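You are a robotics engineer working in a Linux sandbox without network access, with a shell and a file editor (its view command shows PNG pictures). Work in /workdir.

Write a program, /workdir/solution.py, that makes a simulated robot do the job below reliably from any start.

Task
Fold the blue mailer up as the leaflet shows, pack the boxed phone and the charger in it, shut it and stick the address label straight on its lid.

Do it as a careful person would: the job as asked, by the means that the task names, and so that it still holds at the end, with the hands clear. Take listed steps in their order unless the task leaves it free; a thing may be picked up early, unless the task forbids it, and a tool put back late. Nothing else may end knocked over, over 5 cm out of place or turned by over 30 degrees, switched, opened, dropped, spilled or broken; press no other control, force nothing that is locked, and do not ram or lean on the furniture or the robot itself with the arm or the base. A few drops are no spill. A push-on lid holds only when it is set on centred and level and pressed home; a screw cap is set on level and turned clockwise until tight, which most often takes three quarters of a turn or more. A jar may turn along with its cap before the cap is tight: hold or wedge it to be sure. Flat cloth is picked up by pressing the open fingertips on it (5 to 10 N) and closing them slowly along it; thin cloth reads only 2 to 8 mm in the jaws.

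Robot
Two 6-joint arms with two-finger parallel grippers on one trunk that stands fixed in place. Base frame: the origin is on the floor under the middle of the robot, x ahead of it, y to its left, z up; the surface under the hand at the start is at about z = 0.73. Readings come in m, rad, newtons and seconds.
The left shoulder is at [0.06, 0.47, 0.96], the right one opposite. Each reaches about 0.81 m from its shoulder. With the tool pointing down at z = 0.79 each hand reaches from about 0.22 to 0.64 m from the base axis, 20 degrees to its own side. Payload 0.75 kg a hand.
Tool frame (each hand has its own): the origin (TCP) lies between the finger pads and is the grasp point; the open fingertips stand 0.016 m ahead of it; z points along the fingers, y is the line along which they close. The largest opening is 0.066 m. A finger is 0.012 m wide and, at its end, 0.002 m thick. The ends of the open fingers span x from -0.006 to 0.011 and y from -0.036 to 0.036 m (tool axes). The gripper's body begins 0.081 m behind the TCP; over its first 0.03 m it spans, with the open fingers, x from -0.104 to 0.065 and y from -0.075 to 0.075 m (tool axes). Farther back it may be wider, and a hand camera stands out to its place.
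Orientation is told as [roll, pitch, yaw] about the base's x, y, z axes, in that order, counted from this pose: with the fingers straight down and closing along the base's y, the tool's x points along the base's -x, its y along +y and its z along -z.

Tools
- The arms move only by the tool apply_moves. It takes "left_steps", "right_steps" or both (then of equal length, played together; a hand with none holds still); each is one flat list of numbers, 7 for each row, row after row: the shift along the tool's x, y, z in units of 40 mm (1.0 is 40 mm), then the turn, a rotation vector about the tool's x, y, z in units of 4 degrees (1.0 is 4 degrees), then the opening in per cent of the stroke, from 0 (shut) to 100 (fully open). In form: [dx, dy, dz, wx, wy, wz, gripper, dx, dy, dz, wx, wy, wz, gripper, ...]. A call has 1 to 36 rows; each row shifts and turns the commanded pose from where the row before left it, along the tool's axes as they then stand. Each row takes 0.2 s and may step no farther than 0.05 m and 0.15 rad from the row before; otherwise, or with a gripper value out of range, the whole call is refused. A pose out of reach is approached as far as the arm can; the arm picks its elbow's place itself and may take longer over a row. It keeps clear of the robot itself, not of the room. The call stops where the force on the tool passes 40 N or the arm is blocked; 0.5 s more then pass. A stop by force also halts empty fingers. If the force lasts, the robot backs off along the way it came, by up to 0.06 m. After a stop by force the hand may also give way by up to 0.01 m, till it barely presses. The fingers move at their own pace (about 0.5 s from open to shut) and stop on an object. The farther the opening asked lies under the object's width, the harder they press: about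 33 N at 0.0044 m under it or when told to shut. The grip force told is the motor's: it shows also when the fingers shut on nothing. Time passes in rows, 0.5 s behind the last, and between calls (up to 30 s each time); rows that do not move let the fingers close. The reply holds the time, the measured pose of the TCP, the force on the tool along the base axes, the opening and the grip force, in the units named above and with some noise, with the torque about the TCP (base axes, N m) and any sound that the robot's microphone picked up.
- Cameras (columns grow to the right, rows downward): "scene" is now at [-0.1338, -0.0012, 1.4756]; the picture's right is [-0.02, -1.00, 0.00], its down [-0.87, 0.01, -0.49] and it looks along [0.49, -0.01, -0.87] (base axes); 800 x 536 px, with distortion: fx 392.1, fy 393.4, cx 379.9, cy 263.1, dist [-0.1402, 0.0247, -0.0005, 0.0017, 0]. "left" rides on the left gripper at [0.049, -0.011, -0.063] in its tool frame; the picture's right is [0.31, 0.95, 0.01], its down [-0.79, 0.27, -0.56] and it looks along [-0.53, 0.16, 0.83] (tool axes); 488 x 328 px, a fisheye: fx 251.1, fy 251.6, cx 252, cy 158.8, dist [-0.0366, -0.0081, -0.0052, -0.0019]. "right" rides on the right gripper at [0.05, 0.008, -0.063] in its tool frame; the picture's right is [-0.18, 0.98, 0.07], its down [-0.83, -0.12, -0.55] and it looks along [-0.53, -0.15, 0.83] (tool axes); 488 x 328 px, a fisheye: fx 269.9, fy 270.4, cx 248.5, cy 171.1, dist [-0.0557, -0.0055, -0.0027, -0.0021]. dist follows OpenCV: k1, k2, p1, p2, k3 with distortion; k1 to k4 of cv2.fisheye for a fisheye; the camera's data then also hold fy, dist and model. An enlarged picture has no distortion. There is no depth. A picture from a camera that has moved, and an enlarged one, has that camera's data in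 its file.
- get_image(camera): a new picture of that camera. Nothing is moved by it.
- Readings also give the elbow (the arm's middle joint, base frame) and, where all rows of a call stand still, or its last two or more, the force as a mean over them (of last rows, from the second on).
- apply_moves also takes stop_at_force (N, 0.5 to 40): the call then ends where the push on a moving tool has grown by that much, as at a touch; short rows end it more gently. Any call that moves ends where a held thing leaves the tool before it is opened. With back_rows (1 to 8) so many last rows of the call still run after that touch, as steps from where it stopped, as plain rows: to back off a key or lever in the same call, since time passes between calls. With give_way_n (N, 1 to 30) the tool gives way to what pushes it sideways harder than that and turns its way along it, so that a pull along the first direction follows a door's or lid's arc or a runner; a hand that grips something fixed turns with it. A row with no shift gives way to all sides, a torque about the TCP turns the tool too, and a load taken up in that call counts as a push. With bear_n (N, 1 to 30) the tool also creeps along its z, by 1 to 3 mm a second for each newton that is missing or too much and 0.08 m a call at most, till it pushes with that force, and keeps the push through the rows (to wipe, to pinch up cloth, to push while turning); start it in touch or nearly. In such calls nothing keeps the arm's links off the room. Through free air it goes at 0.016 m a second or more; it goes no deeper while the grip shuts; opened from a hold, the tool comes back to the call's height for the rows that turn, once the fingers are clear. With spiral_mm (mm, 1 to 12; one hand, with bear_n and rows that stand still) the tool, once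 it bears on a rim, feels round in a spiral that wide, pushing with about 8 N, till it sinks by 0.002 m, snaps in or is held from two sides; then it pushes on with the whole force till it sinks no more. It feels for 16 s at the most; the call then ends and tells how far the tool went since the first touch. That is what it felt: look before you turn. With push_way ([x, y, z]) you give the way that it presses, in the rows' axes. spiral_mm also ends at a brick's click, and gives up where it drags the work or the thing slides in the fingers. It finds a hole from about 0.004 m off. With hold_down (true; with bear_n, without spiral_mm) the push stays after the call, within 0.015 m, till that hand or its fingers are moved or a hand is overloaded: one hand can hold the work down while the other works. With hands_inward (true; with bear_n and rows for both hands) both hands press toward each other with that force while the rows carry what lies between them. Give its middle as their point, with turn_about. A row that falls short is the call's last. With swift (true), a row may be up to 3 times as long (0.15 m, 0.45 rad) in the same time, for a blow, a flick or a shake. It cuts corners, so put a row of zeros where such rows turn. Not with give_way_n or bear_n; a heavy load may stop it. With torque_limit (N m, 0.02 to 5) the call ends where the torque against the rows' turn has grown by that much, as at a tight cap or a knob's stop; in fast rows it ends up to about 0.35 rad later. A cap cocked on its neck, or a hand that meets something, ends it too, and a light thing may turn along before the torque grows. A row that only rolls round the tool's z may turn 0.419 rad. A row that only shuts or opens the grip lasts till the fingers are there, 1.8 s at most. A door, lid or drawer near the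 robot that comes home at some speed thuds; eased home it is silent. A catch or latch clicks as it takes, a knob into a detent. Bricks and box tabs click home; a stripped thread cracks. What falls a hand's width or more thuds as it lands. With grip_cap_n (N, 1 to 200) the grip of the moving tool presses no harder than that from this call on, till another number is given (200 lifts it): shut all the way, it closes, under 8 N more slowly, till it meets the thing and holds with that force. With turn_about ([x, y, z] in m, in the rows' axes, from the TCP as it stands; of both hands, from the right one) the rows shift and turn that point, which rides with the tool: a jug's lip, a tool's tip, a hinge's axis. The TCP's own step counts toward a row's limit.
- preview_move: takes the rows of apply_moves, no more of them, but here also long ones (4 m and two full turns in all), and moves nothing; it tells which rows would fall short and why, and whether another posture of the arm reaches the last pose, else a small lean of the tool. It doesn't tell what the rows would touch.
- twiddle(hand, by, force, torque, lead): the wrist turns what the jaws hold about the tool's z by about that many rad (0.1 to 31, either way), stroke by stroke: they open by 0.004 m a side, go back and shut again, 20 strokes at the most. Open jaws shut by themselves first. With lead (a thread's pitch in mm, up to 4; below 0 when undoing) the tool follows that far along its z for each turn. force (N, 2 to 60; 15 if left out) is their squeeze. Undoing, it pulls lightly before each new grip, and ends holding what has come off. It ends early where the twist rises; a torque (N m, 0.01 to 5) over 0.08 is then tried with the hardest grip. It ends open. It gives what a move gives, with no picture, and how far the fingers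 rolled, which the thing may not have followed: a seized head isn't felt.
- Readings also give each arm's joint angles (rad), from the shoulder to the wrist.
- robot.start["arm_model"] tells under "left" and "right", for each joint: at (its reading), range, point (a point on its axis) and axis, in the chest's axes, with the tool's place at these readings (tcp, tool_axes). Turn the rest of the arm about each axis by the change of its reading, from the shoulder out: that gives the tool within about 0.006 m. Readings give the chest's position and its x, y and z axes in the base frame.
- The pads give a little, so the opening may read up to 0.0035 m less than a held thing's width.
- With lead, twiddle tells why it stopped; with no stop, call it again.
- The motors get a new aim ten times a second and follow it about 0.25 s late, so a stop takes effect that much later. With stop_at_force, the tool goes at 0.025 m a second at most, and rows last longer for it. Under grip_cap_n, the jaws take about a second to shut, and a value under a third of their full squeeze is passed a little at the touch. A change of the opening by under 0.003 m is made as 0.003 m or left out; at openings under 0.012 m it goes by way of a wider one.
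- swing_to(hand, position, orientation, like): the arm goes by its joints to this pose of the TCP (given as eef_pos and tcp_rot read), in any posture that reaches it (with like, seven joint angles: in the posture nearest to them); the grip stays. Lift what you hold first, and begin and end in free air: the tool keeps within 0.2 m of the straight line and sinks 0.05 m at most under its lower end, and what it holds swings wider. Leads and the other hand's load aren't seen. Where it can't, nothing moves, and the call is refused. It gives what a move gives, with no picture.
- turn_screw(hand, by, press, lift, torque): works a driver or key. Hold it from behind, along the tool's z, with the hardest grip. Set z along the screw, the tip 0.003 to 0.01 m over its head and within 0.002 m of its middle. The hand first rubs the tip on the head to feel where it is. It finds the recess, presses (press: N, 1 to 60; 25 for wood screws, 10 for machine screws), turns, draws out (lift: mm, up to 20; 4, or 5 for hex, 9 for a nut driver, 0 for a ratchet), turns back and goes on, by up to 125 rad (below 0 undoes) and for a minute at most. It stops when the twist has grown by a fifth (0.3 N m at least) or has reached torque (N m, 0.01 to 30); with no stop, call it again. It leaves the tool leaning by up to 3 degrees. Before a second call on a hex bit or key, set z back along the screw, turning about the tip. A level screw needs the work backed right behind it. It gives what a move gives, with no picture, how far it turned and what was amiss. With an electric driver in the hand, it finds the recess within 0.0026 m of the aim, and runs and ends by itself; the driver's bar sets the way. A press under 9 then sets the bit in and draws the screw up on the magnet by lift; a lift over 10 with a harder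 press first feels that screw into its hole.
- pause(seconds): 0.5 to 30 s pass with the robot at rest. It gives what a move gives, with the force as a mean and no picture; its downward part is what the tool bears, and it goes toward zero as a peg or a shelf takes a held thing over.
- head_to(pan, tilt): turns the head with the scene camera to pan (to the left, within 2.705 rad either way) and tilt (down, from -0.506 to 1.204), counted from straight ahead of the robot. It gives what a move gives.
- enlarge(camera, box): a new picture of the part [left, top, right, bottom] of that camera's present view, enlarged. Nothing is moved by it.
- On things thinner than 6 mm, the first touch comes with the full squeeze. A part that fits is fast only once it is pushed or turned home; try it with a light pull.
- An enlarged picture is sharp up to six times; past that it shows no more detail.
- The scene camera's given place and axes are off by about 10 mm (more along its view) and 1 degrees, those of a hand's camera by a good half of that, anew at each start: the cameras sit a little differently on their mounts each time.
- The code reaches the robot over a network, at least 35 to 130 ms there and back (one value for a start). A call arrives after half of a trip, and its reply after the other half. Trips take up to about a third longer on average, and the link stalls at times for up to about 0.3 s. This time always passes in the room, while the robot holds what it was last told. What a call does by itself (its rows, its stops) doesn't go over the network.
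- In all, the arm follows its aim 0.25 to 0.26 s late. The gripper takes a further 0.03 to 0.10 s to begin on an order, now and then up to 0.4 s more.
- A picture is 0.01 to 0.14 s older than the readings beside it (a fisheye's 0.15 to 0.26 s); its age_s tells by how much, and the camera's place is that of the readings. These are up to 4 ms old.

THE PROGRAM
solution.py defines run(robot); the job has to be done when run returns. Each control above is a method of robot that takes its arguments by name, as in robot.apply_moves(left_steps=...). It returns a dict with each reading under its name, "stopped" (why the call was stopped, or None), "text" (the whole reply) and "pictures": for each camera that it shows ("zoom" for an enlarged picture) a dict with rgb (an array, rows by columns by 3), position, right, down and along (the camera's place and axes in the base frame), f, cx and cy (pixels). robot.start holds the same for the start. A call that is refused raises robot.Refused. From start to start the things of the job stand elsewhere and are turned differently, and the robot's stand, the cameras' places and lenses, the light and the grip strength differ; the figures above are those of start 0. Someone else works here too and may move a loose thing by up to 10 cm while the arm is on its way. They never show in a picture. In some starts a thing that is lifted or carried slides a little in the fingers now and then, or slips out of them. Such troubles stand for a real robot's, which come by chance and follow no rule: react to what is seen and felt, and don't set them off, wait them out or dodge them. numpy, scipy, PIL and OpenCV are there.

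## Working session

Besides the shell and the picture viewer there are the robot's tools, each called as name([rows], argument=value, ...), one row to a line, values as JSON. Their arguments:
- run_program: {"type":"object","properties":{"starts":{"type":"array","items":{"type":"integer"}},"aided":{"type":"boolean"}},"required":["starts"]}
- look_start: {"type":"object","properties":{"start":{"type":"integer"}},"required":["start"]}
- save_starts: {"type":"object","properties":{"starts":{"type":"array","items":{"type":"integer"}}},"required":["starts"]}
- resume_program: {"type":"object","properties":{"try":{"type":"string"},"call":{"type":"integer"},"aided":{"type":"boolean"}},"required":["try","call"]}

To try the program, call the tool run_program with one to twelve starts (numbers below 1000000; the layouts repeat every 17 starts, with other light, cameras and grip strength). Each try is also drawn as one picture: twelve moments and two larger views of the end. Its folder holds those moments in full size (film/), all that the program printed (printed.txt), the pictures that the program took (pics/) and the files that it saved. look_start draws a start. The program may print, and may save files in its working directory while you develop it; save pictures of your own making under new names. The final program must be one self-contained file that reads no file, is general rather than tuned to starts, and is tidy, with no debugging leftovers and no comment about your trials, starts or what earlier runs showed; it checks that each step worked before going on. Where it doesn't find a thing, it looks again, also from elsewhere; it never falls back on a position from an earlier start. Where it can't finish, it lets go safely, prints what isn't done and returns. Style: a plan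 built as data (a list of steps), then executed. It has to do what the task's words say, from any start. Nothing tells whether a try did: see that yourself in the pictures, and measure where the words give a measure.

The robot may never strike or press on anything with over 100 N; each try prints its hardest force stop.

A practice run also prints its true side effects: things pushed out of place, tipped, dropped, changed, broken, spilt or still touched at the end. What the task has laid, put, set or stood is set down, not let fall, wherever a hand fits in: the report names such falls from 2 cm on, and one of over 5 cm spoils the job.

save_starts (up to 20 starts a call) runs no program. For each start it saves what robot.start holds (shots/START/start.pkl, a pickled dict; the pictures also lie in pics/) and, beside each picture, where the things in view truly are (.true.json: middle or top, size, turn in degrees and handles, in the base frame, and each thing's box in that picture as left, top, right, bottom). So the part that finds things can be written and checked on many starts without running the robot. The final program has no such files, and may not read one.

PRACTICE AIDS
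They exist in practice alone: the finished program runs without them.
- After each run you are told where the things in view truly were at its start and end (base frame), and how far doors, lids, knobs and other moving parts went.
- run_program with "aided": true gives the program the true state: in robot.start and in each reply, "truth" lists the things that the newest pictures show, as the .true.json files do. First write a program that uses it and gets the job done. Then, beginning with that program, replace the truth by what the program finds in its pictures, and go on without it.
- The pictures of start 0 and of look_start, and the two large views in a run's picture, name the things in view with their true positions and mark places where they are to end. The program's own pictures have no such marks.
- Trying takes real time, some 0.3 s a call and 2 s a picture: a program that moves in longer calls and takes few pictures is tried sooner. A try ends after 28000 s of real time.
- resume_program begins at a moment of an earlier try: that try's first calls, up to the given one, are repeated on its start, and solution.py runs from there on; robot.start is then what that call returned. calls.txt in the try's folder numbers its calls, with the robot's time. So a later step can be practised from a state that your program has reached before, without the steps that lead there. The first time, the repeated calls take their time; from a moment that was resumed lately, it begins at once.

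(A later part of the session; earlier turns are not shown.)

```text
truly, parts that move: blue mailer left front ear turns from 90 (shut) to 0 (open) degrees: -0 at the start, -22.9 to 164.9 on the way, 89.4 at the end; blue mailer left outer wall turns from 90 (shut) to 0 (open) degrees: -0 at the start, -0.1 to 90.4 on the way, 89.5 at the end; blue mailer left wall top turns from 90 (shut) to 0 (open) degrees: -0 at the start, -0 to 99.4 on the way, 87.9 at the end; blue mailer left inner wall turns from 90 (shut) to 0 (open) degrees: -0 at the start, -0 to 110.8 on the way, 91.4 at the end; blue mailer left back ear turns from 90 (shut) to 0 (open) degrees: 0 at the start, -7.9 to 165.7 on the way, 89.5 at the end; blue mailer front wall turns from 90 (shut) to 0 (open) degrees: 0 at the start, 0 to 144.6 on the way, 89.3 at the end; blue mailer right outer wall turns from 90 (shut) to 0 (open) degrees: -0 at the start, -0 to 90.4 on the way, 89.5 at the end; blue mailer right wall top turns from 90 (shut) to 0 (open) degrees: -0 at the start, -0 to 97.2 on the way, 91.6 at the end
The mailer is packed, shut and labelled.

start 134: the program ran to its end; ended at 1263 s after 458 calls; force stops 0; side effects: none; picture: runs/095_start134/film.png
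truly, at the start (base frame, m): blue mailer middle [0.374, -0.041, 0.73], turned -78.0 degrees; boxed phone middle [0.52, 0.188, 0.737], turned -27.0 degrees; blue mailer inside top [0.378, -0.041, 0.732], turned -78.0 degrees; charger middle [0.252, 0.354, 0.738], turned -23.0 degrees; address label middle [0.468, -0.375, 0.804], turned -114.0 degrees; blue mailer left inner wall middle [0.335, 0.142, 0.73], turned to -0.0 degrees (shut 90.0, open 0.0); blue mailer right front ear middle [0.319, -0.168, 0.73], turned to -0.0 degrees (shut 90.0, open 0.0); blue mailer left wall top middle [0.342, 0.111, 0.73], turned to -0.0 degrees (shut 90.0, open 0.0); blue mailer left outer wall middle [0.349, 0.079, 0.73], turned to -0.0 degrees (shut 90.0, open 0.0); blue mailer right outer wall middle [0.399, -0.162, 0.73], turned to -0.0 degrees (shut 90.0, open 0.0); blue mailer right wall top middle [0.406, -0.194, 0.73], turned to -0.0 degrees (shut 90.0, open 0.0); blue mailer front wall middle [0.295, -0.058, 0.73], turned to 0.0 degrees (shut 90.0, open 0.0); blue mailer left front ear middle [0.273, 0.052, 0.73], turned to -0.0 degrees (shut 90.0, open 0.0); blue mailer right inner wall middle [0.413, -0.225, 0.73], turned to -0.0 degrees (shut 90.0, open 0.0); blue mailer left back ear middle [0.429, 0.085, 0.73], turned to 0.0 degrees (shut 90.0, open 0.0); blue mailer right back ear middle [0.475, -0.135, 0.73], turned to 0.0 degrees (shut 90.0, open 0.0)
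truly, at the end (base frame, m): blue mailer middle [0.35, 0.029, 0.73], turned -89.0 degrees; charger middle [0.355, 0.026, 0.758], turned -91.0 degrees; address label middle [0.346, 0.009, 0.789], turned -89.0 degrees; blue mailer left wall top middle [0.347, 0.119, 0.79], turned to 83.3 degrees (shut 90.0, open 0.0); blue mailer right wall top middle [0.352, -0.061, 0.789], turned to 92.0 degrees (shut 90.0, open 0.0); blue mailer left outer wall middle [0.347, 0.123, 0.76], turned to 89.6 degrees (shut 90.0, open 0.0); blue mailer right outer wall middle [0.352, -0.064, 0.76], turned to 89.5 degrees (shut 90.0, open 0.0); blue mailer left front ear middle [0.318, 0.118, 0.759], turned to 89.4 degrees (shut 90.0, open 0.0); blue mailer right front ear middle [0.322, -0.062, 0.759], turned to 89.4 degrees (shut 90.0, open 0.0); blue mailer left inner wall middle [0.347, 0.115, 0.761], turned to 95.9 degrees (shut 90.0, open 0.0); blue mailer right lid wing middle [0.353, -0.053, 0.766], turned to 89.0 degrees (shut 90.0, open 0.0); blue mailer left lid wing middle [0.349, 0.11, 0.766], turned to 93.4 degrees (shut 90.0, open 0.0); blue mailer right inner wall middle [0.352, -0.057, 0.76], turned to 87.3 degrees (shut 90.0, open 0.0); grey lead middle [0.361, 0.418, 0.731]; blue mailer lid middle [0.35, 0.029, 0.787], turned to 91.5 degrees (shut 90.0, open 0.0); blue mailer tuck flap middle [0.301, 0.028, 0.759], turned to 88.1 degrees (shut 90.0, open 0.0)
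truly, parts that move: blue mailer left inner wall turns from 90 (shut) to 0 (open) degrees: -0 at the start, -0 to 110.6 on the way, 95.9 at the end; blue mailer right front ear turns from 90 (shut) to 0 (open) degrees: -0 at the start, -14.8 to 165.5 on the way, 89.4 at the end; blue mailer left wall top turns from 90 (shut) to 0 (open) degrees: -0 at the start, -0 to 99.5 on the way, 83.3 at the end; blue mailer left outer wall turns from 90 (shut) to 0 (open) degrees: -0 at the start, -0 to 90.4 on the way, 89.6 at the end; blue mailer right outer wall turns from 90 (shut) to 0 (open) degrees: -0 at the start, -0 to 90.5 on the way, 89.5 at the end; blue mailer right wall top turns from 90 (shut) to 0 (open) degrees: -0 at the start, -0 to 94.8 on the way, 92 at the end; blue mailer front wall turns from 90 (shut) to 0 (open) degrees: 0 at the start, 0 to 141.9 on the way, 89.3 at the end; blue mailer left front ear turns from 90 (shut) to 0 (open) degrees: -0 at the start, -14.8 to 169.5 on the way, 89.4 at the end
The mailer is packed, shut and labelled.
```

```bash
cd /workdir && ls && ls runs | tail -15 && cat runs/095_start123/printed.txt | head -80 && wc src/*.py && cat src/*.py | diff - solution.py && echo same
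```

```text
__pycache__
brief.sh
build.sh
cal2.py
col1.py
col2.py
col3.py
col4.py
dry.py
dryall.sh
ed
exp
fit1.py
fit2.py
fit3.py
fit4.py
fit5.py
fit6.py
fit7.py
fit8.py
geo0.py
geo1.py
last.sh
leaf.py
lib.py
log.sh
mkout.py
mont.py
old
opt.py
pics
runs
shots
show.sh
solution.py
src
start0
sub.py
t1.py
t2.py
t3.py
t4.py
t5.py
t6.py
t7.py
tab.py
th1.py
top.py
tr.sh
tr1.py
tr2.py
tr3.py
tr4.py
tr5.py
tr6.py
tr7.py
vis.py
092_start109
093_start116
094_start116
095_start123
095_start124
095_start125
095_start126
095_start127
095_start128
095_start129
095_start130
095_start131
095_start132
095_start133
095_start134
Stopped: it didn't work in six tries. Not done: roll and lock the right side wall; crease the left side wall; raise the left side wall; roll and lock the left side wall; pack the boxed phone; pack the charger; fold the tuck flap; fold the right wing; fold the left wing; shut the lid; stick the address label on; press the lid home.
   206   1004   6644 src/a_base.py
   202   1163   9964 src/b_arms.py
    82    468   3516 src/c_cam.py
   156   1037   7902 src/d_blank.py
    80    536   3902 src/e_panels.py
   180   1151  10083 src/f_track.py
    96    686   5175 src/g_things.py
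   701   4074  35818 src/h_job.py
   197   1233  11232 src/i_look.py
   248   1279  12146 src/j_plan.py
  2148  12631 106382 total
same
```

```bash
cd /workdir && cat src/h_job.py
```

```text
# The job

MIRROR = np.diag([1.0, -1.0, 1.0, 1.0])
LID_TOP = 60.5
NEAREST = 0.285


class Hands:
    """Simple moves at the mailer. They are written for the left hand and mirrored for the right one."""

    def __init__(self, body):
        self.body = body
        self.box = None
        self.angles = {name: 0.0 for name in PANELS}
        self.things = {}
        self.grips = {}
        self.spins = {hand: 150 for hand in HANDS}

    def at(self, hand, tip, axes, opening=0, finger=0, force=(0, 0, 0), on=np.eye(4), frame=None):
        """An aim for one fingertip (finger is 1 or -1), or for the middle between the two."""
        frame = self.box if frame is None else frame
        point = mm(2, finger * opening / 2, 16)
        T, force = on @ pose(axes, mm(*tip) - axes @ point), np.array(force, float)
        if hand == "right":
            T, point, force = MIRROR @ T @ MIRROR, point * [1, -1, 1], force * [1, -1, 1]
        return Aim(frame @ T, frame[:3, :3] @ force, point, opening / 1000)

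    def play(self, paths, step=30, **options):
        self.body.move(paths, step=step / 1000, **options)

    def go(self, hand, *aims, **options):
        self.play({hand: aims}, **options)

    def wait(self, seconds):
        self.body.call("pause", seconds=seconds)

    def gripped(self, hand, what, low=1, high=4):
        width = 1000 * self.body.reply[hand + "_grip_width"]
        if not low <= width <= high:
            raise Trouble(f"the {hand} hand has no hold on the {what}")
        return width

    def miss(self, hand):
        goal = self.body.arms[hand].goal
        return apply(self.body.where(hand), goal.at) - apply(goal.T, goal.at)

    def let_go(self, hand, way=(0, 0, 60)):
        T = self.body.arms[hand].goal.T
        self.go(hand, Aim(T), Aim(pose(p=self.box[:3, :3] @ (mm(*way) * [1, SIDE[hand], 1])) @ T), step=20)

    def release(self, hand, opening=20, up=0):
        """Unload the hand, open it and draw it back along its fingers."""
        T = self.body.arms[hand].goal.T
        self.grips.pop(hand, None)
        self.go(hand, Aim(T), Aim(T, opening=opening / 1000), rest=2, step=5, grip_cap_n=200)
        self.go(hand, Aim(pose(p=mm(0, 0, up)) @ T @ pose(p=mm(0, 0, -70))), step=20)

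    def rest_aim(self, hand):
        return self.at(hand, (-20, 215, 135), lean(80, 15, np.clip(self.spins[hand], 35, 225)), 20)

    def park(self, **spins):
        """Bring the named hands to rest beside the mailer, then give them these spins."""
        for hand in spins.keys() & self.grips.keys():
            self.release(hand)
        paths = {hand: [self.rest_aim(hand)] for hand in spins}
        self.spins.update(spins)
        paths = {hand: path + [self.rest_aim(hand)] for hand, path in paths.items()
                 if not np.allclose(self.rest_aim(hand).T, self.body.arms[hand].goal.T, atol=0.03)}
        if paths:
            self.play(paths)
        for arm in self.body.arms.values():
            arm.adrift |= any(np.linalg.norm(self.miss(hand)) > 0.0045 for hand in spins)
        for hand in spins:
            if self.body.arms[hand].adrift:
                self.body.swing(hand, self.rest_aim(hand).T)

    def park_free_hands(self):
        self.park(**{hand: self.spins[hand] for hand in HANDS if hand not in self.grips})

    def bear(self, hand, *aims):
        """Go through ever deeper aims till the hand presses as hard as they ask."""
        for aim in aims:
            self.go(hand, aim, step=4)
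            if self.body.reply[hand + "_force"][2] > 2 - aim.force[2]:
                break

    def hold_down(self, hand, x, y, axes, force=20):
        def tips(z, force=0):
            return self.at(hand, (x, y, z), axes, force=(0, 0, -force))

        self.go(hand, tips(75), tips(9))
        self.bear(hand, *[tips(z, force) for z in (5.5, 4, 2)])

    def hold_front(self, hand):
        def jaws(z, opening, force=0):
            return self.at(hand, (-52, 45 + 0.33 * z, z), lean(90, 18, 270), opening, force=(0, 0, -force))

        self.park(**{hand: 240})
        self.go(hand, jaws(85, 40), jaws(22, 26), step=20)
        self.go(hand, jaws(22, 8), jaws(22, 0), jaws(22, 0), jaws(22, 0), jaws(22, 0, 14), step=5)
        self.grips[hand] = "front"
        self.gripped(hand, "front wall")

    def on_side(self, hand, z, opening=0, force=0, roll=0):
        return self.at(hand, (-5 - 0.16 * z, 90, z), tilted(-12.5, roll, 180), opening, force=(0, 0, -force))

    def hold_side(self, hand):
        """Hold the mailer by its finished side wall, else by the two ears."""
        if self.grips.get(hand) == "side":
            return
        if self.angles[hand + " inner"] > 170:
            self.park(**{hand: 180})
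            self.go(hand, self.on_side(hand, 85, 30), self.on_side(hand, 20, 26), step=20)
            self.go(hand, *[self.on_side(hand, 20)] * 4, self.on_side(hand, 20, 0, 10))
            self.gripped(hand, "side wall", 6, 11)
        else:
            self.clamp_ears(hand)
        self.grips[hand] = "side"

    def on_ears(self, hand, z, opening, force=0):
        return self.at(hand, (11 - 0.1 * z, 89.5, z), tilted(-26, 0, 0), opening, force=(0, 0, -force))

    def clamp_ears(self, hand):
        """Stand on the floor astride the ears, and shut on them while the other hand keeps the back wall upright."""
        other, lid = OTHER[hand], self.angles["lid"]
        self.park(left=0, right=0)
        self.go(hand, self.on_ears(hand, 85, 40), self.on_ears(hand, 10, 40), step=20)
        self.go(hand, self.on_ears(hand, 4, 40, 12), step=4)
        self.pinch_wing(other, 35)
        way = span(self.angles["back"], 88, 12)
        self.go(other, *[self.on_wing(other, -lid / 4.5, back, lid + 2, 35) for back in way], step=8)
        self.angles.update(back=88)
        self.go(hand, *[self.on_ears(hand, 8, opening) for opening in (40, 20, 8, 8, 8)],
                self.on_ears(hand, 4, 8, 12), step=4)
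        self.go(hand, self.on_ears(hand, 4, 0, 12), rest=3)
        self.gripped(hand, "ears")

    def on_wing(self, hand, wing, back, lid, rise=0):
        return self.at(hand, (176, 110, 1.5), turn(EZ, -rise) @ lean(90, 90, 0),
                       on=panel_pose("left wing", {"left wing": wing, "back": back, "lid": lid}))

    def pinch_wing(self, hand, rise=0):
        """Take the lid's wing from the side; near the table the hand comes from above to keep its rail clear."""
        back, lid, wing = self.angles["back"], self.angles["lid"], self.angles[hand + " wing"]
        slope = np.interp(back + lid, [15, 36, 60, 75], [40, 25, 10, 0])
        place = spot("left wing", {"back": back, "lid": lid, "left wing": wing}, (176, 108, 1.5))[0]
        axes = panel_pose("left wing", {"back": back, "lid": lid, "left wing": slope})[:3, :3]
        axes = axes @ turn(EZ, -rise) @ lean(90, 90, 0)
        self.go(hand, self.at(hand, (90, 200, 125), lean(65, 25, 15), 44),
                self.at(hand, place - 55 * axes[:, 2], axes, 44))
        self.go(hand, self.at(hand, place, axes, 44), step=15)
        self.go(hand, self.on_wing(hand, slope, back, lid, rise), rest=3, step=3)
        self.grips[hand] = "wing"
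        self.gripped(hand, "wing")

    def on_flap(self, hand, lid, flap, opening=0, off=0, force=0):
        return self.at(hand, (242.5 + 0.14 * off, 57 + off, 1.5), turn(EZ, -8) @ lean(90, 90, 0), opening,
                       force=(0, 0, -force), on=panel_pose("flap", {"back": 90, "lid": lid, "flap": flap}))

    def hold_flap(self, hand):
        if self.grips.get(hand) == "flap":
            return
        now = self.angles["lid"], self.angles["flap"]
        opening = 18 if self.angles[hand + " wing"] > 45 else 36
        self.park(**{hand: 240 - 0.8 * now[1]})
        self.go(hand, self.at(hand, (30, 185, 180), lean(75, 50, self.spins[hand]), opening),
                self.on_flap(hand, *now, opening, 55), self.on_flap(hand, *now, opening), step=20)
        self.go(hand, self.on_flap(hand, *now), rest=3)
        self.grips[hand] = "flap"
        self.gripped(hand, "tuck flap")

    def bend(self, hand, lid, flap, force=0):
        """With the tuck flap in the hand, bring the lid and the flap to these angles."""
        now = np.array([self.angles["lid"], self.angles["flap"]])
        way = np.linspace(now, (lid, flap), 2 + int(np.abs(now - (lid, flap)).max() / 20))
        self.angles.update(lid=lid, flap=flap)
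        self.go(hand, *[self.on_flap(hand, *angles, force=force) for angles in way[1:]], step=12)

    def carry(self, hands, goal, pull=0):
        """Take the mailer, as these hands hold it, along the table."""
        paths = {}
        for hand in hands:
            aim = self.body.arms[hand].goal
            T = goal @ inv(self.box) @ aim.T
            force = aim.force + pull * unit(T[:3, 3] - aim.T[:3, 3])
            paths[hand] = [Aim(aim.T, force, aim.at), Aim(T, force, aim.at), Aim(T, aim.force, aim.at)]
        self.play(paths, step=8)
        self.box = goal

    def drag(self, goal):
        """Move the blank by pressing on its two flat sides; a hand that is short of reach leans outward."""
        def tips(hand, out, z, force=0, frame=None):
            x, back = (40, 12) if self.angles["back"] < 15 else (20, 0)
            return self.at(hand, (x, 123, z), tilted(back, out, 90), force=(0, 0, -force), frame=frame)

        def room(hand, out):
            return min(8, *joint_room(hand, [tips(hand, out, z, 0, T).T for T in (self.box, goal) for z in (0, 80)]))

        leans = [(hand, max((6, 14, 22, 30), key=lambda out: room(hand, out))) for hand in HANDS]
        self.park(left=90, right=90)
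        self.play({hand: [tips(hand, out, 80), tips(hand, out, 9)] for hand, out in leans})
        self.play({hand: [tips(hand, out, 3), tips(hand, out, 2, 10)] for hand, out in leans}, step=4)
        self.carry(HANDS, goal, 7.5)
        self.play({hand: [tips(hand, out, 3), tips(hand, out, 80)] for hand, out in leans}, step=20)

    def shove(self, goal):
        """Move the mailer between both hands, by the outside of its side walls."""
        def tips(hand, back, y, z, force=0, frame=None):
            return self.at(hand, (0, y, z), tilted(back, 44, 90), 50, force=(0, -force, 0), frame=frame)

        def room(hand, back):
            poses = [tips(hand, back, 120, z, 0, T).T for T in (self.box, goal) for z in (28, 90)]
            return min(8, *joint_room(hand, poses))

        def both(*places):
            return {hand: [tips(hand, back, *place) for place in places] for hand, back in leans}

        leans = [(hand, max((0, 10, 20), key=lambda back: room(hand, back))) for hand in HANDS]
        self.park(left=90, right=90)
        self.play(both((140, 90), (122, 28)), step=20)
        self.play(both((99, 28), (99, 28, 5)), step=5)
        self.carry(HANDS, goal)
        self.play(both((99, 28), (122, 28), (140, 90)), step=10)

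    def move_mailer(self, goal):
        if self.angles["flap"] > 45:
            self.shove(goal)
        elif self.angles["right inner"] > 170:
            self.park(left=self.spins["left"])
            self.hold_side("right")
            self.carry(["right"], goal)
        elif self.angles["front"] > 70:
            self.park(right=self.spins["right"])
            self.hold_front("left")
            self.carry(["left"], goal)
            self.release("left", 24)
        else:
            self.drag(goal)


class Folder(Hands):
    """The folds. Card springs back by about half, so each one is bent well past square and held there."""

    # For each angle of an ear: the hand's lean backward and outward, its spin and its opening.
    EAR_HAND = {"back": np.array([(0, -2, 26, 265, 62), (20, -4, 26, 262, 57), (40, -5, 24, 255, 50),
                                  (60, -7, 20, 250, 38), (80, -14, 13, 246, 22), (100, -17, 8, 240, 8),
                                  (120, -21, 3, 238, 0), (140, -25, 2, 236, 0), (160, -29, 2, 238, 0)]),
                "front": np.array([(0, -3, 12, 240, 0), (90, -11, 10, 240, 0), (160, -3, 12, 240, 0)])}

    def prise_wing(self):
        """Pin the lid beside the wing's crease with one finger, and tip the wing's edge up with the other."""
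        def jaws(angle, z, force=0, width=66, opening=None):
            aim = self.at("left", (166, 70.8, z), turn(EX, angle) @ lean(180, 30, 0), width, 1, (0, 0, -force))
            aim.opening = (width if opening is None else opening) / 1000
            return aim

        self.park(left=0, right=240)
        self.go("left", self.at("left", (120, 140, 100), lean(180, 15, 0), 20))
        self.go("left", jaws(-3, 70), jaws(-3, 11), grip={"left": STROKE})
        self.go("left", jaws(-3, 5), jaws(-3, 4, 14), step=4)
        self.go("left", *[jaws(angle, 3, 15, 57, 54) for angle in (-3, -3, -3, *span(-3, 1, 0.3))],
                grip={"left": 0.054}, grip_cap_n=9)
        self.go("left", *[jaws(angle, 3, 15, 58, 0) for angle in (1, 25)], grip={"left": 0}, step=5, grip_cap_n=13)
        width = self.gripped("left", "card's edge", 42, 64)
        self.go("left", jaws(7, 3, 6, width, 0), step=5)  # A leaning fingertip would jam in the crease.
        self.go("left", jaws(7, 3), jaws(7, 4), jaws(4, 8), jaws(0, 20), grip={"left": STROKE}, step=6, grip_cap_n=200)
        self.go("left", jaws(0, 70))

    def raise_back(self):
        """Scoop up the lifted wing and swing the lid and the back wall up by it."""
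        def scoop(y, z, opening=36):
            return self.at("left", (176, y, z), lean(90, 45, 0), opening, -1)

        self.park(left=0, right=240)
        self.hold_down("right", -10, 55, lean(90, 15, 250))
        if self.angles["back"] > 12:
            self.pinch_wing("left")
        else:
            self.go("left", scoop(150, 60), scoop(142, 9))
            self.go("left", scoop(136, 3), scoop(120, 3), step=8)
            self.go("left", scoop(104, 16, 30), self.on_wing("left", 40, 0, 0), step=6, rest=3)
            self.gripped("left", "wing")
        self.swing_back(75, 6)
        self.let_go("right", (-20, 30, 60))
        self.park(right=240)
        self.swing_back(116, 6)
        self.wait(4)
        self.swing_back(58, 0)
        self.release("left", 40)

    def swing_back(self, back, lid):
        way = span(self.angles["back"], back, 15)[1:]
        wings = np.interp(way, [15, 30, 45, 75, 90, 142], [40, 35, 20, 0, 0, -18])
        self.angles.update({"back": back, "left wing": wings[-1]})
        self.go("left", *[self.on_wing("left", wing, angle, lid) for wing, angle in zip(wings, way)], step=12)

    def crease_front(self):
        """Hold the front wall down and tip the mailer over it by the wing."""
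        def tipped(angle):
            R = turn(EY, -angle)
            T = self.box @ pose(R, crease - R @ crease) @ inv(self.box)
            return Aim(T @ self.on_wing("left", max(0, 15 - angle / 2), back - angle / 4, lid).T)

        crease, back, lid = PANELS["front"][1], self.angles["back"], self.angles["lid"]
        self.park(left=0, right=240)
        self.hold_down("right", -74, 25, lean(90, 22, 255))
< truncated lines 309-425 >
...r, force=2, off=0, up=0):
            axes = lean(86, np.interp(outer + roll, [50, 85], [42, 22]), 180)
            place, _ = touching("left inner", {"left outer": outer, "left inner": roll}, (-20, 171), axes)
            return self.at(hand, place + off * EY - up * axes[:, 2], axes, 0, -1, (0, -force, 0))

        def straddling(outer, force=2, off=0, up=0):
            axes = lean(86, np.interp(outer, [50, 85], [45, 26]), 180)
            place, normal = spot("left outer", {"left outer": outer}, (-14, 140, -off / 2))
            return self.at(hand, place - up * axes[:, 2], axes, np.interp(outer, [50, 85], [64, 48]), 1, force * normal)

        def rolling(angle):
            place, normal = spot("left inner", {"left outer": 90, "left inner": angle},
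                                 (angle / 15 - 20, np.interp(angle, [25, 50, 100, 150], [177, 181, 183, 199]), 0))
            back, out = (np.interp(angle, [30, 65, 90, 130], keys) for keys in ([1, 1, -2, -12], [22, 22, 18, 0]))
            reach = (np.interp(angle, [30, 75, 95], [112, 103, 96]) - place[1]) / np.cos(np.radians(out))
            return self.at(hand, place + np.interp(angle, [20, 90], [2, 0]) * EY, tilted(back, out, 180), reach, -1,
                           4 * normal - [0, 2, 2 * (angle > 100)])

        def on_top(z, force=0):
            return self.at(hand, (-10, 88.5, z), tilted(-8, 5, 210), 2, force=(0, 0, -force))

        self.hold_side(OTHER[hand])
        self.park(**{hand: 180})
        outer, roll = self.angles[hand + " outer"], self.angles[hand + " inner"]
        raising = pushing if roll < 60 else straddling  # A wall that has come undone stays half rolled.
        self.go(hand, raising(outer, 0, 16, 70), raising(outer, 0, 14), step=20)
        self.angles.update({hand + " outer": 90, hand + " inner": 180})
        self.go(hand, *map(raising, span(outer, 85, 12)), *map(rolling, span(roll + 25, 175, 13)), step=6)
        self.go(hand, self.on_side(hand, 20, 24), self.on_side(hand, 11, 24, 3), step=3)
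        clicks = self.body.clicks
        for roll in (0, 6, 9):  # Where the tab drags on the floor, leaning outward lifts the inner wall.
            self.go(hand, self.on_side(hand, 12, roll=roll), step=3, rest=4)
            if self.body.reply[hand + "_grip_width"] < 0.012:
                break
        self.gripped(hand, "rolled wall", 6, 13)
        for _ in range(3):
            caught = self.body.clicks > clicks
            self.go(hand, *[self.on_side(hand, 16, 0, 20, roll) for roll in (-10, -10, -10, 0)], step=3)
            if caught:
                break
        self.release(hand, 24)
        self.go(hand, on_top(80), on_top(67), step=6)
        self.bear(hand, *[on_top(z, 16) for z in (64, 62.5, 61)])
        self.go(hand, on_top(64), on_top(80), step=6)

    def open_lid_wide(self):
        """Bend the lid back, out of the way of the side walls and of the things that go in."""
        self.clamp_ears("right")
        self.go("right", self.on_ears("right", 4, 0, 19))
        way = span(self.angles["lid"], -70, 15)[1:]
        self.angles.update(back=80, lid=-35)
        self.go("left", *[self.on_wing("left", -lid / 4.5, 88, lid, 35) for lid in way], step=12)
        self.wait(4)
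        self.go("left", *[self.on_wing("left", -lid / 4.5, 88, lid, 35) for lid in (-52, -35)], step=12)
        self.release("left", 40)
        self.release("right")

    def fold_flap(self):
        self.park(right=180)
        self.hold_flap("left")
        self.bend("left", 0, self.angles["flap"], 6)
        self.bend("left", 0, 126, 6)
        self.wait(8)
        self.bend("left", 0, 75, 6)

    def fold_wing(self, hand):
        def finger(angle, force=3, off=0, out=0):
            axes = lean(np.interp(angle, [0, 60, 150], [75, 90, 108]), 72, 180)
            place, normal = touching("left wing", {"back": 90, "left wing": angle}, (165, 122), axes)
            return self.at(hand, place - off * normal - out * axes[:, 2], axes, force=force * normal)

        start = self.angles[hand + " wing"]
        self.hold_flap(OTHER[hand])
        if hand in self.grips:
            self.release(hand)
        else:
            self.park(**{hand: 180})
        self.bend(OTHER[hand], 0, 75, 6)
        self.go(hand, self.at(hand, (45, 195, 150), lean(75, 72, 180)), finger(start, 0, 14, 50), finger(start, 0, 14))
        self.go(hand, *map(finger, span(start, 155, 20)), step=8)
        self.wait(4)
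        self.angles[hand + " wing"], self.spins[hand] = 90, 180
        self.go(hand, finger(135, 0), finger(110, 0), finger(90, 0), finger(90, 0, 0, 40), step=12)

    def on_lid(self, hand, lid, reach, y, axes, force=0, off=0):
        place, normal = spot("lid", {"back": 90, "lid": lid}, (110.4 + reach, y, -off))
        return self.at(hand, place, axes, force=force * normal)

    def reopen_lid(self):
        """Bend the lid back from where it springs to when its flap has missed."""
        def on_wall(z, force=0):
            return self.at("left", (-32, 89 + 0.5 * (z - 61), z), tilted(-8, 26, 180), force=(0, 0, -force))

        self.angles.update(lid=min(self.angles["lid"], 53), flap=62)
        self.park(left=180)
        self.go("left", on_wall(110), on_wall(68))
        self.bear("left", on_wall(62, 12), on_wall(60, 12))
        self.hold_flap("right")
        self.bend("right", -12, 75)
        self.wait(3)
        self.bend("right", 22, 75)
        self.let_go("left", (0, 40, 40))

    def shut_lid(self):
        """The left hand squeezes the tuck flap toward the lid and sets it in behind the front wall."""
        def astride(lid, flap, opening=28.5, up=0):
            angles = {"back": 90, "lid": lid, "flap": flap}
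            rear, front = spot("lid", angles, (171, 20, 0))[0], spot("flap", angles, (242, 20, 0))[0]
            axes = tilted(np.degrees(np.arcsin(unit(front - rear)[2])), 6, 90)
            return self.at("left", (rear + front) / 2 - up * axes[:, 2], axes, opening,
                           force=(0, 0, -3 * (opening < 60)))

        def lead(lid, force=3.5, off=1):
            return self.on_lid("right", lid, 66, 45, tilted(20, 60, 175), force, off)

        if self.angles["lid"] > 35:
            self.reopen_lid()
        self.hold_flap("right")
        self.park(left=90)
        self.bend("right", 52, 72)
        self.bend("right", 46, 80)
        self.go("left", astride(44, 80, 66, 70), astride(44, 80, 66, 25), step=20)
        self.go("left", astride(44, 80, 66), step=5)
        self.release("right", 14)
        self.angles.update(lid=44, flap=112)
        self.go("left", astride(44, 80, 58), astride(44, 96, 48), astride(44, 112), step=2, rest=2)
        self.angles.update(lid=65)
        self.go("left", astride(55, 112), astride(65, 112), step=4)
        self.go("right", self.at("right", (0, 140, 130), tilted(10, 60, 180)), lead(65, 0, 30), lead(65, 0, 10))
        self.go("right", lead(65), step=3)
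        self.go("left", astride(65, 112, 60), grip={"left": 0.06}, grip_cap_n=200, rest=2)
        self.angles.update(flap=104)
        self.go("left", astride(65, 112, 60, 50), self.at("left", (-40, 90, 140), tilted(0, 15, 180)), step=20)
        self.angles.update(lid=85, flap=93)
        self.go("right", lead(76), lead(85), step=3)
        self.press_lid()
        self.go("right", lead(85, 0), lead(85, 0, 13), step=3)
        self.let_go("right", (0, 20, 40))
        self.spins.update(left=180)
        self.park(right=180)
        self.angles.update(lid=90, flap=90)
        self.wait(10)
        self.leave_lid()

    def press_lid(self):
        self.go("left", *[self.on_lid("left", 90, 80, 45, tilted(0, 15, 180), 0, off) for off in (50, 16)])
        self.go("left", self.on_lid("left", 90, 80, 45, tilted(0, 15, 180), 5), step=3, rest=2)

    def leave_lid(self):
        self.go("left", *[self.on_lid("left", 90, 80, 45, tilted(0, 15, 180), 0, off) for off in (0, 8)], step=2)
        self.let_go("left", (0, 20, 50))


class Packer(Folder):
    """Handles the phone, the charger and the label."""

    LABEL_PLACE = pose(p=mm(1, -16, LID_TOP))
    DEEPEST = 18  # Any lower, the fingers would wedge between the walls as they let go of the phone.

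    def reaching(self, place):
        """The left hand's lean at a place on the table: away from the robot close by, toward the shoulder far off."""
        x, y, _ = shoulder("left") - place
        if place[0] < NEAREST:
            return 0, np.interp(place[0], [0.16, 0.2, 0.25, NEAREST], [55, 40, 18, 10])
        return np.degrees(np.arctan2(y, x)), np.degrees(np.arcsin(np.clip((np.hypot(x, y) - 0.56) / 0.215, 0, 0.6)))

    def slide(self, name, goal):
        """Press the fingertips on a thing and slide it over the table."""
        def tips(place, z, force=(0, 0, 0)):
            opening = 66 if z > 30 else 24 if tilt < 15 else 0
            return self.at("left", z * axes[:, 2] / axes[2, 2], axes, opening, force=force, frame=pose(p=place))

        start = self.things[name].T[:3, 3]
        azimuth, tilt = max(map(self.reaching, (start, goal)), key=lambda needed: needed[1])
        axes = lean(azimuth, tilt, 100)
        start = self.close_in("left", name, tips(start, 110), tips(start, 45)).T[:3, 3]
        force = 4 * unit(goal - start) - 9 * EZ
        self.go("left", tips(start, 25), tips(start, 8))
        self.bear("left", *[tips(start, z, -9 * EZ) for z in (5, 3, 1.5, 0)])
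        self.go("left", Aim(self.body.arms["left"].goal.T, force), tips(goal, 0, force), tips(goal, 0, -9 * EZ), step=8)
        self.go("left", tips(goal, 0), tips(goal, 30), tips(goal, 90), step=20)

    def pick(self, name):
        def jaws(thing, z, opening=66):
            self.spins["left"] += np.degrees(wrap(2 * (yaw_of(thing.T) - np.radians(self.spins["left"])))) / 2
            return self.at("left", (0, 0, z), lean(0, 0, self.spins["left"]), opening,
                           frame=pose(p=[*thing.T[:2, 3], self.box[2, 3]]))

        self.arrange([name], apply(self.box, 1.3 * card_points(self.angles)))
        self.spins["left"], thing = 150, self.things[name]
        thing = self.close_in("left", name, jaws(thing, 110), jaws(thing, 55))
        self.go("left", jaws(thing, 40), jaws(thing, 24), step=7, rest=1)
        thing = thing._replace(T=pose(p=-self.miss("left")) @ thing.T)
        self.go("left", jaws(thing, 22), jaws(thing, 7), step=5, rest=1)
        if self.miss("left")[2] > 0.006:
            raise Trouble(f"a finger has landed on the {name}")
        self.go("left", jaws(thing, 7, 0), grip={"left": 0}, grip_cap_n=20, rest=6)
        width = self.gripped("left", name, 1000 * thing.size[1] - 9, 1000 * thing.size[1] + 5)
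        self.grips["left"] = name
        self.go("left", jaws(thing, 40, 0), step=10, carrying=True)
        return width

    def pack(self, name, level):
        """Lay a thing lengthwise in the middle of the mailer, on what lies there up to this level."""
        def jaws(x, y, z, opening=0):
            return self.at("left", (x, y, z), lean(0, 0, 90), opening)

        self.park(left=90, right=self.spins["right"])
        width = self.pick(name)
        self.spins["left"] = 90
        self.go("left", jaws(-15, 205, 45), jaws(-10, 185, 90), jaws(-2, 0, 90), step=20, carrying=True)
        y, z = -self.slipped(80) if name == PHONE else 0, max(level + 7, self.DEEPEST)
        self.go("left", jaws(-2, y, 90), jaws(-1, y, z + 20), step=15, carrying=True)
        self.go("left", jaws(-1, y, z), step=4, rest=1)
        self.gripped("left", name, width - 3, width + 3)
        self.go("left", jaws(-1, y, z, width + 4), grip={"left": (width + 4) / 1000}, grip_cap_n=200, rest=2)
        self.grips.pop("left", None)
        self.go("left", jaws(-1, y, z + 10, width + 4), jaws(-1, y, z + 24, width + 10), step=4)
        self.go("left", jaws(-4, y, 90, width + 10))

    def on_label(self, frame, azimuth, dip, opening=0, off=0, up=0):
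        """An aim at the label's near right corner, which overhangs the feeder."""
        return self.at("right", np.array([-30, 19, up]) + off * turn(EZ, azimuth)[:, 0],
                       lean(azimuth, 90 - dip, azimuth + 90), opening, frame=frame)

    def peel(self):
        """Take the label off its feeder, and tell from which direction it is held."""
        def way_to(label):
            def room(way):
                aim = self.on_label(label.T, *way, 20, 20)
                return min(0.012, PLATFORM.clearance(apply(aim.T, wireframe(hand_parts("right", 0.02)))).min())

            return max([(109, 12), (106, 20), (103, 28), (101, 35), (98, 42)], key=room)

        label = self.things[LABEL]
        label = self.close_in("right", LABEL, self.on_label(label.T, 100, 40, 20, 30, 60),
                              self.on_label(label.T, *way_to(label), 20, 25))
        frame, way = label.T, way_to(label)
        self.go("right", self.on_label(frame, *way, 20), step=5, rest=1)
        self.go("right", self.on_label(frame, *way), step=4, rest=4)
        self.grips["right"] = LABEL
        self.go("right", self.on_label(frame, *way, up=40), step=2.5)
        self.go("right", self.on_label(frame, *way, up=70))
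        return way[0]

    def on_print(self, y, z, force=0, opening=40):
        return self.at("left", (0, y, z), tilted(0, 12, 90), opening, force=(0, 0, -force), on=self.LABEL_PLACE)

    def lay_label(self):
        """The left hand keeps the lid down while the label's edge lands, then pins that edge."""
        self.park(left=90, right=190)
        azimuth = self.peel()
        frame = self.box @ self.LABEL_PLACE
        self.go("right", self.on_label(frame, azimuth, 15, up=70), self.on_label(frame, azimuth, 15, up=45), step=20)
        frame = self.straightened(frame, azimuth)
        self.go("left", self.on_print(55, 60), self.on_print(55, 10))
        self.go("left", self.on_print(55, 0, 5), step=4)
        self.go("right", self.on_label(frame, azimuth, 15, up=40), self.on_label(frame, azimuth, 15, up=12), step=3)
        self.go("left", self.on_print(55, 0), self.on_print(50, 14), self.on_print(10, 14), self.on_print(10, 0),
                self.on_print(10, 0, 5), step=5)
        self.go("right", self.on_label(frame, azimuth, 15, 10, up=12), rest=3)
        self.grips.pop("right", None)
        self.go("right", self.on_label(frame, azimuth, 15, 10, 26, 12), step=2)
        self.go("right", self.on_label(frame, 100, 35, 10, 70, 70))
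        self.park(right=190)
        self.go("left", self.on_print(10, 0), self.on_print(10, 15), step=5)
        for y, opening in product((0, -20, 20), (18, 54)):
            self.go("left", *[self.on_print(y, z, force, opening)
                              for z, force in ((14, 0), (0, 0), (0, 6), (0, 6), (0, 6), (0, 0), (14, 0))], step=5)
        self.let_go("left")

    def press_home(self):
        self.park(left=180)
        self.press_lid()
        self.wait(4)
        self.label_when_shut = self.label_on_lid()
        self.leave_lid()
```

```bash
cd /workdir && ls runs/095_start123 runs/095_start123/film && ls runs/095_start123/pics | tail -30 && sed -n 305,430p src/h_job.py
```

```text
runs/095_start123:
calls.txt
film
film.png
pics
printed.txt
solution.py

runs/095_start123/film:
00_0s.png
01_37s.png
02_77s.png
03_119s.png
04_157s.png
05_219s.png
06_275s.png
07_418s.png
08_524s.png
09_722s.png
10_849s.png
11_944s.png
193_zoom.json
193_zoom.png
206_zoom.json
206_zoom.png
218_zoom.json
218_zoom.png
230_zoom.json
230_zoom.png
238_zoom.json
238_zoom.png
260_zoom.json
260_zoom.png
270_zoom.json
270_zoom.png
295_zoom.json
295_zoom.png
302_zoom.json
302_zoom.png
319_zoom.json
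319_zoom.png
333_zoom.json
333_zoom.png
349_zoom.json
349_zoom.png
366_zoom.json
366_zoom.png
383_zoom.json
383_zoom.png
397_zoom.json
397_zoom.png

        crease, back, lid = PANELS["front"][1], self.angles["back"], self.angles["lid"]
        self.park(left=0, right=240)
        self.hold_down("right", -74, 25, lean(90, 22, 255))
        self.pinch_wing("left")
        self.go("left", *map(tipped, (15, 30, 44)), step=12, rest=15)
        self.go("left", *map(tipped, (30, 14)), step=12)
        self.let_go("right", (0, 30, 70))
        self.go("left", tipped(0), step=12)
        self.release("left", 40)

    def fold_front(self):
        def finger(angle, push=1):
            axes = turn(EY, -3) @ lean(90, np.interp(angle, [30, 100], [10, 25]), 270)
            place, normal = spot("front", {"front": angle}, (-110 if angle < 90 and push else -95, 42, 0))
            force = 8 * normal
            if angle < 90 and push:
                place, force = place - 15 * EZ, 6 * normal + [3 * normal[2], 0, -2 * normal[0] * normal[2]]
            return self.at("left", place, axes, np.interp(angle, [35, 95], [66, 30]) if push else 30, 1, push * force)

        start = self.angles["front"]
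        x, y, z = spot("front", self.angles, (-110, 42, 0))[0]
        upright = turn(EY, -3) @ lean(90, 10, 270)
        self.park(left=240, right=240)
        self.hold_down("right", 35, 12, lean(90, 30, 270))
        self.go("left", self.at("left", (x - 6, y, z + 50), upright, 66, 1),
                self.at("left", (x - 6, y, z + 12), upright, 66, 1))
        self.go("left", self.at("left", (x - 5, y, max(3, z - 15)), upright, 66, 1), step=10)
        self.angles["front"] = 140
        self.go("left", *map(finger, span(max(20, start), 144, 14)), step=6)
        self.wait(14)
        self.angles["front"] = 85
        self.go("left", *[finger(angle, 0) for angle in (125, 105, 85, 75)], step=10)
        self.let_go("left", (0, 30, 60))
        self.let_go("right", (0, 35, 70))

    def fold_back(self):
        self.park(left=0, right=240)
        self.hold_down("right", -22, 55, lean(90, 15, 250))
        self.pinch_wing("left")
        self.swing_back(83, 6)
        self.let_go("right", (-10, 30, 80))
        self.park(right=240)
        self.swing_back(146, 8)
        self.wait(18)
        self.swing_back(86, 2)
        self.release("left", 40, 25)

    def fold_ear(self, hand, wall, peak):
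        def finger(angle, force=3, off=0, up=0):
            *attitude, opening = (np.interp(angle, table[:, 0], column) for column in table.T[1:])
            axes = tilted(*attitude)
            outer = np.sign(axes[0, 1])
            place, normal = touching(ear, {wall: self.angles[wall], ear: angle},
                                     (88 if wall == "back" else -88, np.interp(angle, [20, 60], [127, 124])),
                                     axes, [outer] if opening > 1 else [-1, 1])
            return self.at(hand, place - off * normal - up * axes[:, 2], axes, opening, outer, force * normal)

        ear, table, start = f"left {wall} ear", self.EAR_HAND[wall], self.angles[f"{hand} {wall} ear"]
        self.go(hand, finger(start, 0, 10, 50), finger(start, 0, 10), step=20)
        self.go(hand, *map(finger, span(start + 15, peak, 20)), step=8)
        self.wait(5)
        self.angles[f"{hand} {wall} ear"] = 90
        self.go(hand, finger(145, 0), finger(120, 0), finger(98, 0), finger(98, 0, 8, 45), step=12)
        self.park(**{hand: 240})

    def fold_back_ear(self, hand):
        """The other hand stands on the floor, and its rail props the lid."""
        def prop(z, force=0, axes=tilted(-13, 10, 262)):
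            return self.at(other, (-3 - 0.1 * z, 48 + 0.28 * z, z), axes, force=(0, 0, -force))

        other = OTHER[hand]
        self.park(left=240, right=240)
        self.go(other, self.at(other, (-30, 100, 100), tilted(-13, 10, 262)), prop(80), prop(9), step=20)
        self.go(other, prop(3), prop(2, 20), step=4)
        self.angles["back"] = 63
        self.go(other, prop(2, 20, tilted(9, 16, 280)), step=6)
        self.fold_ear(hand, "back", 170)
        self.go(other, prop(2, 20), prop(3), prop(80), step=15)

    def fold_front_ear(self, hand):
        self.park(**{hand: 240})
        self.hold_front(OTHER[hand])
        self.angles["front"] = 90
        self.fold_ear(hand, "front", 164)
        self.release(OTHER[hand])

    def crease_side(self, hand):
        """Hold the outer wall down and tip the mailer over it."""
        def tipped(angle, force):
            R = turn(EX, -SIDE[hand] * angle)
            T = self.box @ pose(R, crease - R @ crease) @ inv(self.box) @ hold.T
            return Aim(T, (0, 0, -force), apply(inv(T) @ self.box, crease))

        other, crease = OTHER[hand], mm(0, 93.4 * SIDE[hand], 0)
        self.hold_side(other)
        hold = self.body.arms[other].goal
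        self.park(**{hand: 180})
        self.hold_down(hand, -20, 145, tilted(-4, 14, 180), 14)
        self.go(other, tipped(0, 0), tipped(17, 4), tipped(34, 4), step=12, rest=20)
        self.go(other, tipped(17, 0), tipped(6, 0), step=12)
        self.let_go(hand, (0, 20, 70))
        self.go(other, tipped(0, 0), hold, step=12)

    def raise_side(self, hand):
        """Scoop up the side's lifted edge with the lower of the open fingers."""
        def scoop(angle, reach, up=0):
            place = spot("left outer", {"left outer": angle}, (-20, 215.1 - reach, 0))[0]
            return self.at(hand, place + up * EZ, lean(86, np.interp(angle, [10, 60], [42, 28]), 180), 66, 1)

        self.hold_side(OTHER[hand])
        self.park(**{hand: 180})
        self.go(hand, scoop(0, -10, 70), scoop(0, -8, 14))
        self.go(hand, scoop(0, -3, 7), scoop(4, 12), step=5)
        self.angles[hand + " outer"] = 40
        self.go(hand, *[scoop(angle, 16) for angle in span(15, 88, 15)], step=10, rest=8)
        self.go(hand, scoop(65, 16), scoop(48, 14), scoop(34, 10), scoop(32, -14), scoop(32, -14, 45), step=12)

    def roll_side(self, hand):
        """Push the outer wall upright, roll the inner wall over the ears and work its tab into the slot."""
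        def pushing(outer, force=2, off=0, up=0):
            axes = lean(86, np.interp(outer + roll, [50, 85], [42, 22]), 180)
            place, _ = touching("left inner", {"left outer": outer, "left inner": roll}, (-20, 171), axes)
            return self.at(hand, place + off * EY - up * axes[:, 2], axes, 0, -1, (0, -force, 0))

        def straddling(outer, force=2, off=0, up=0):
```

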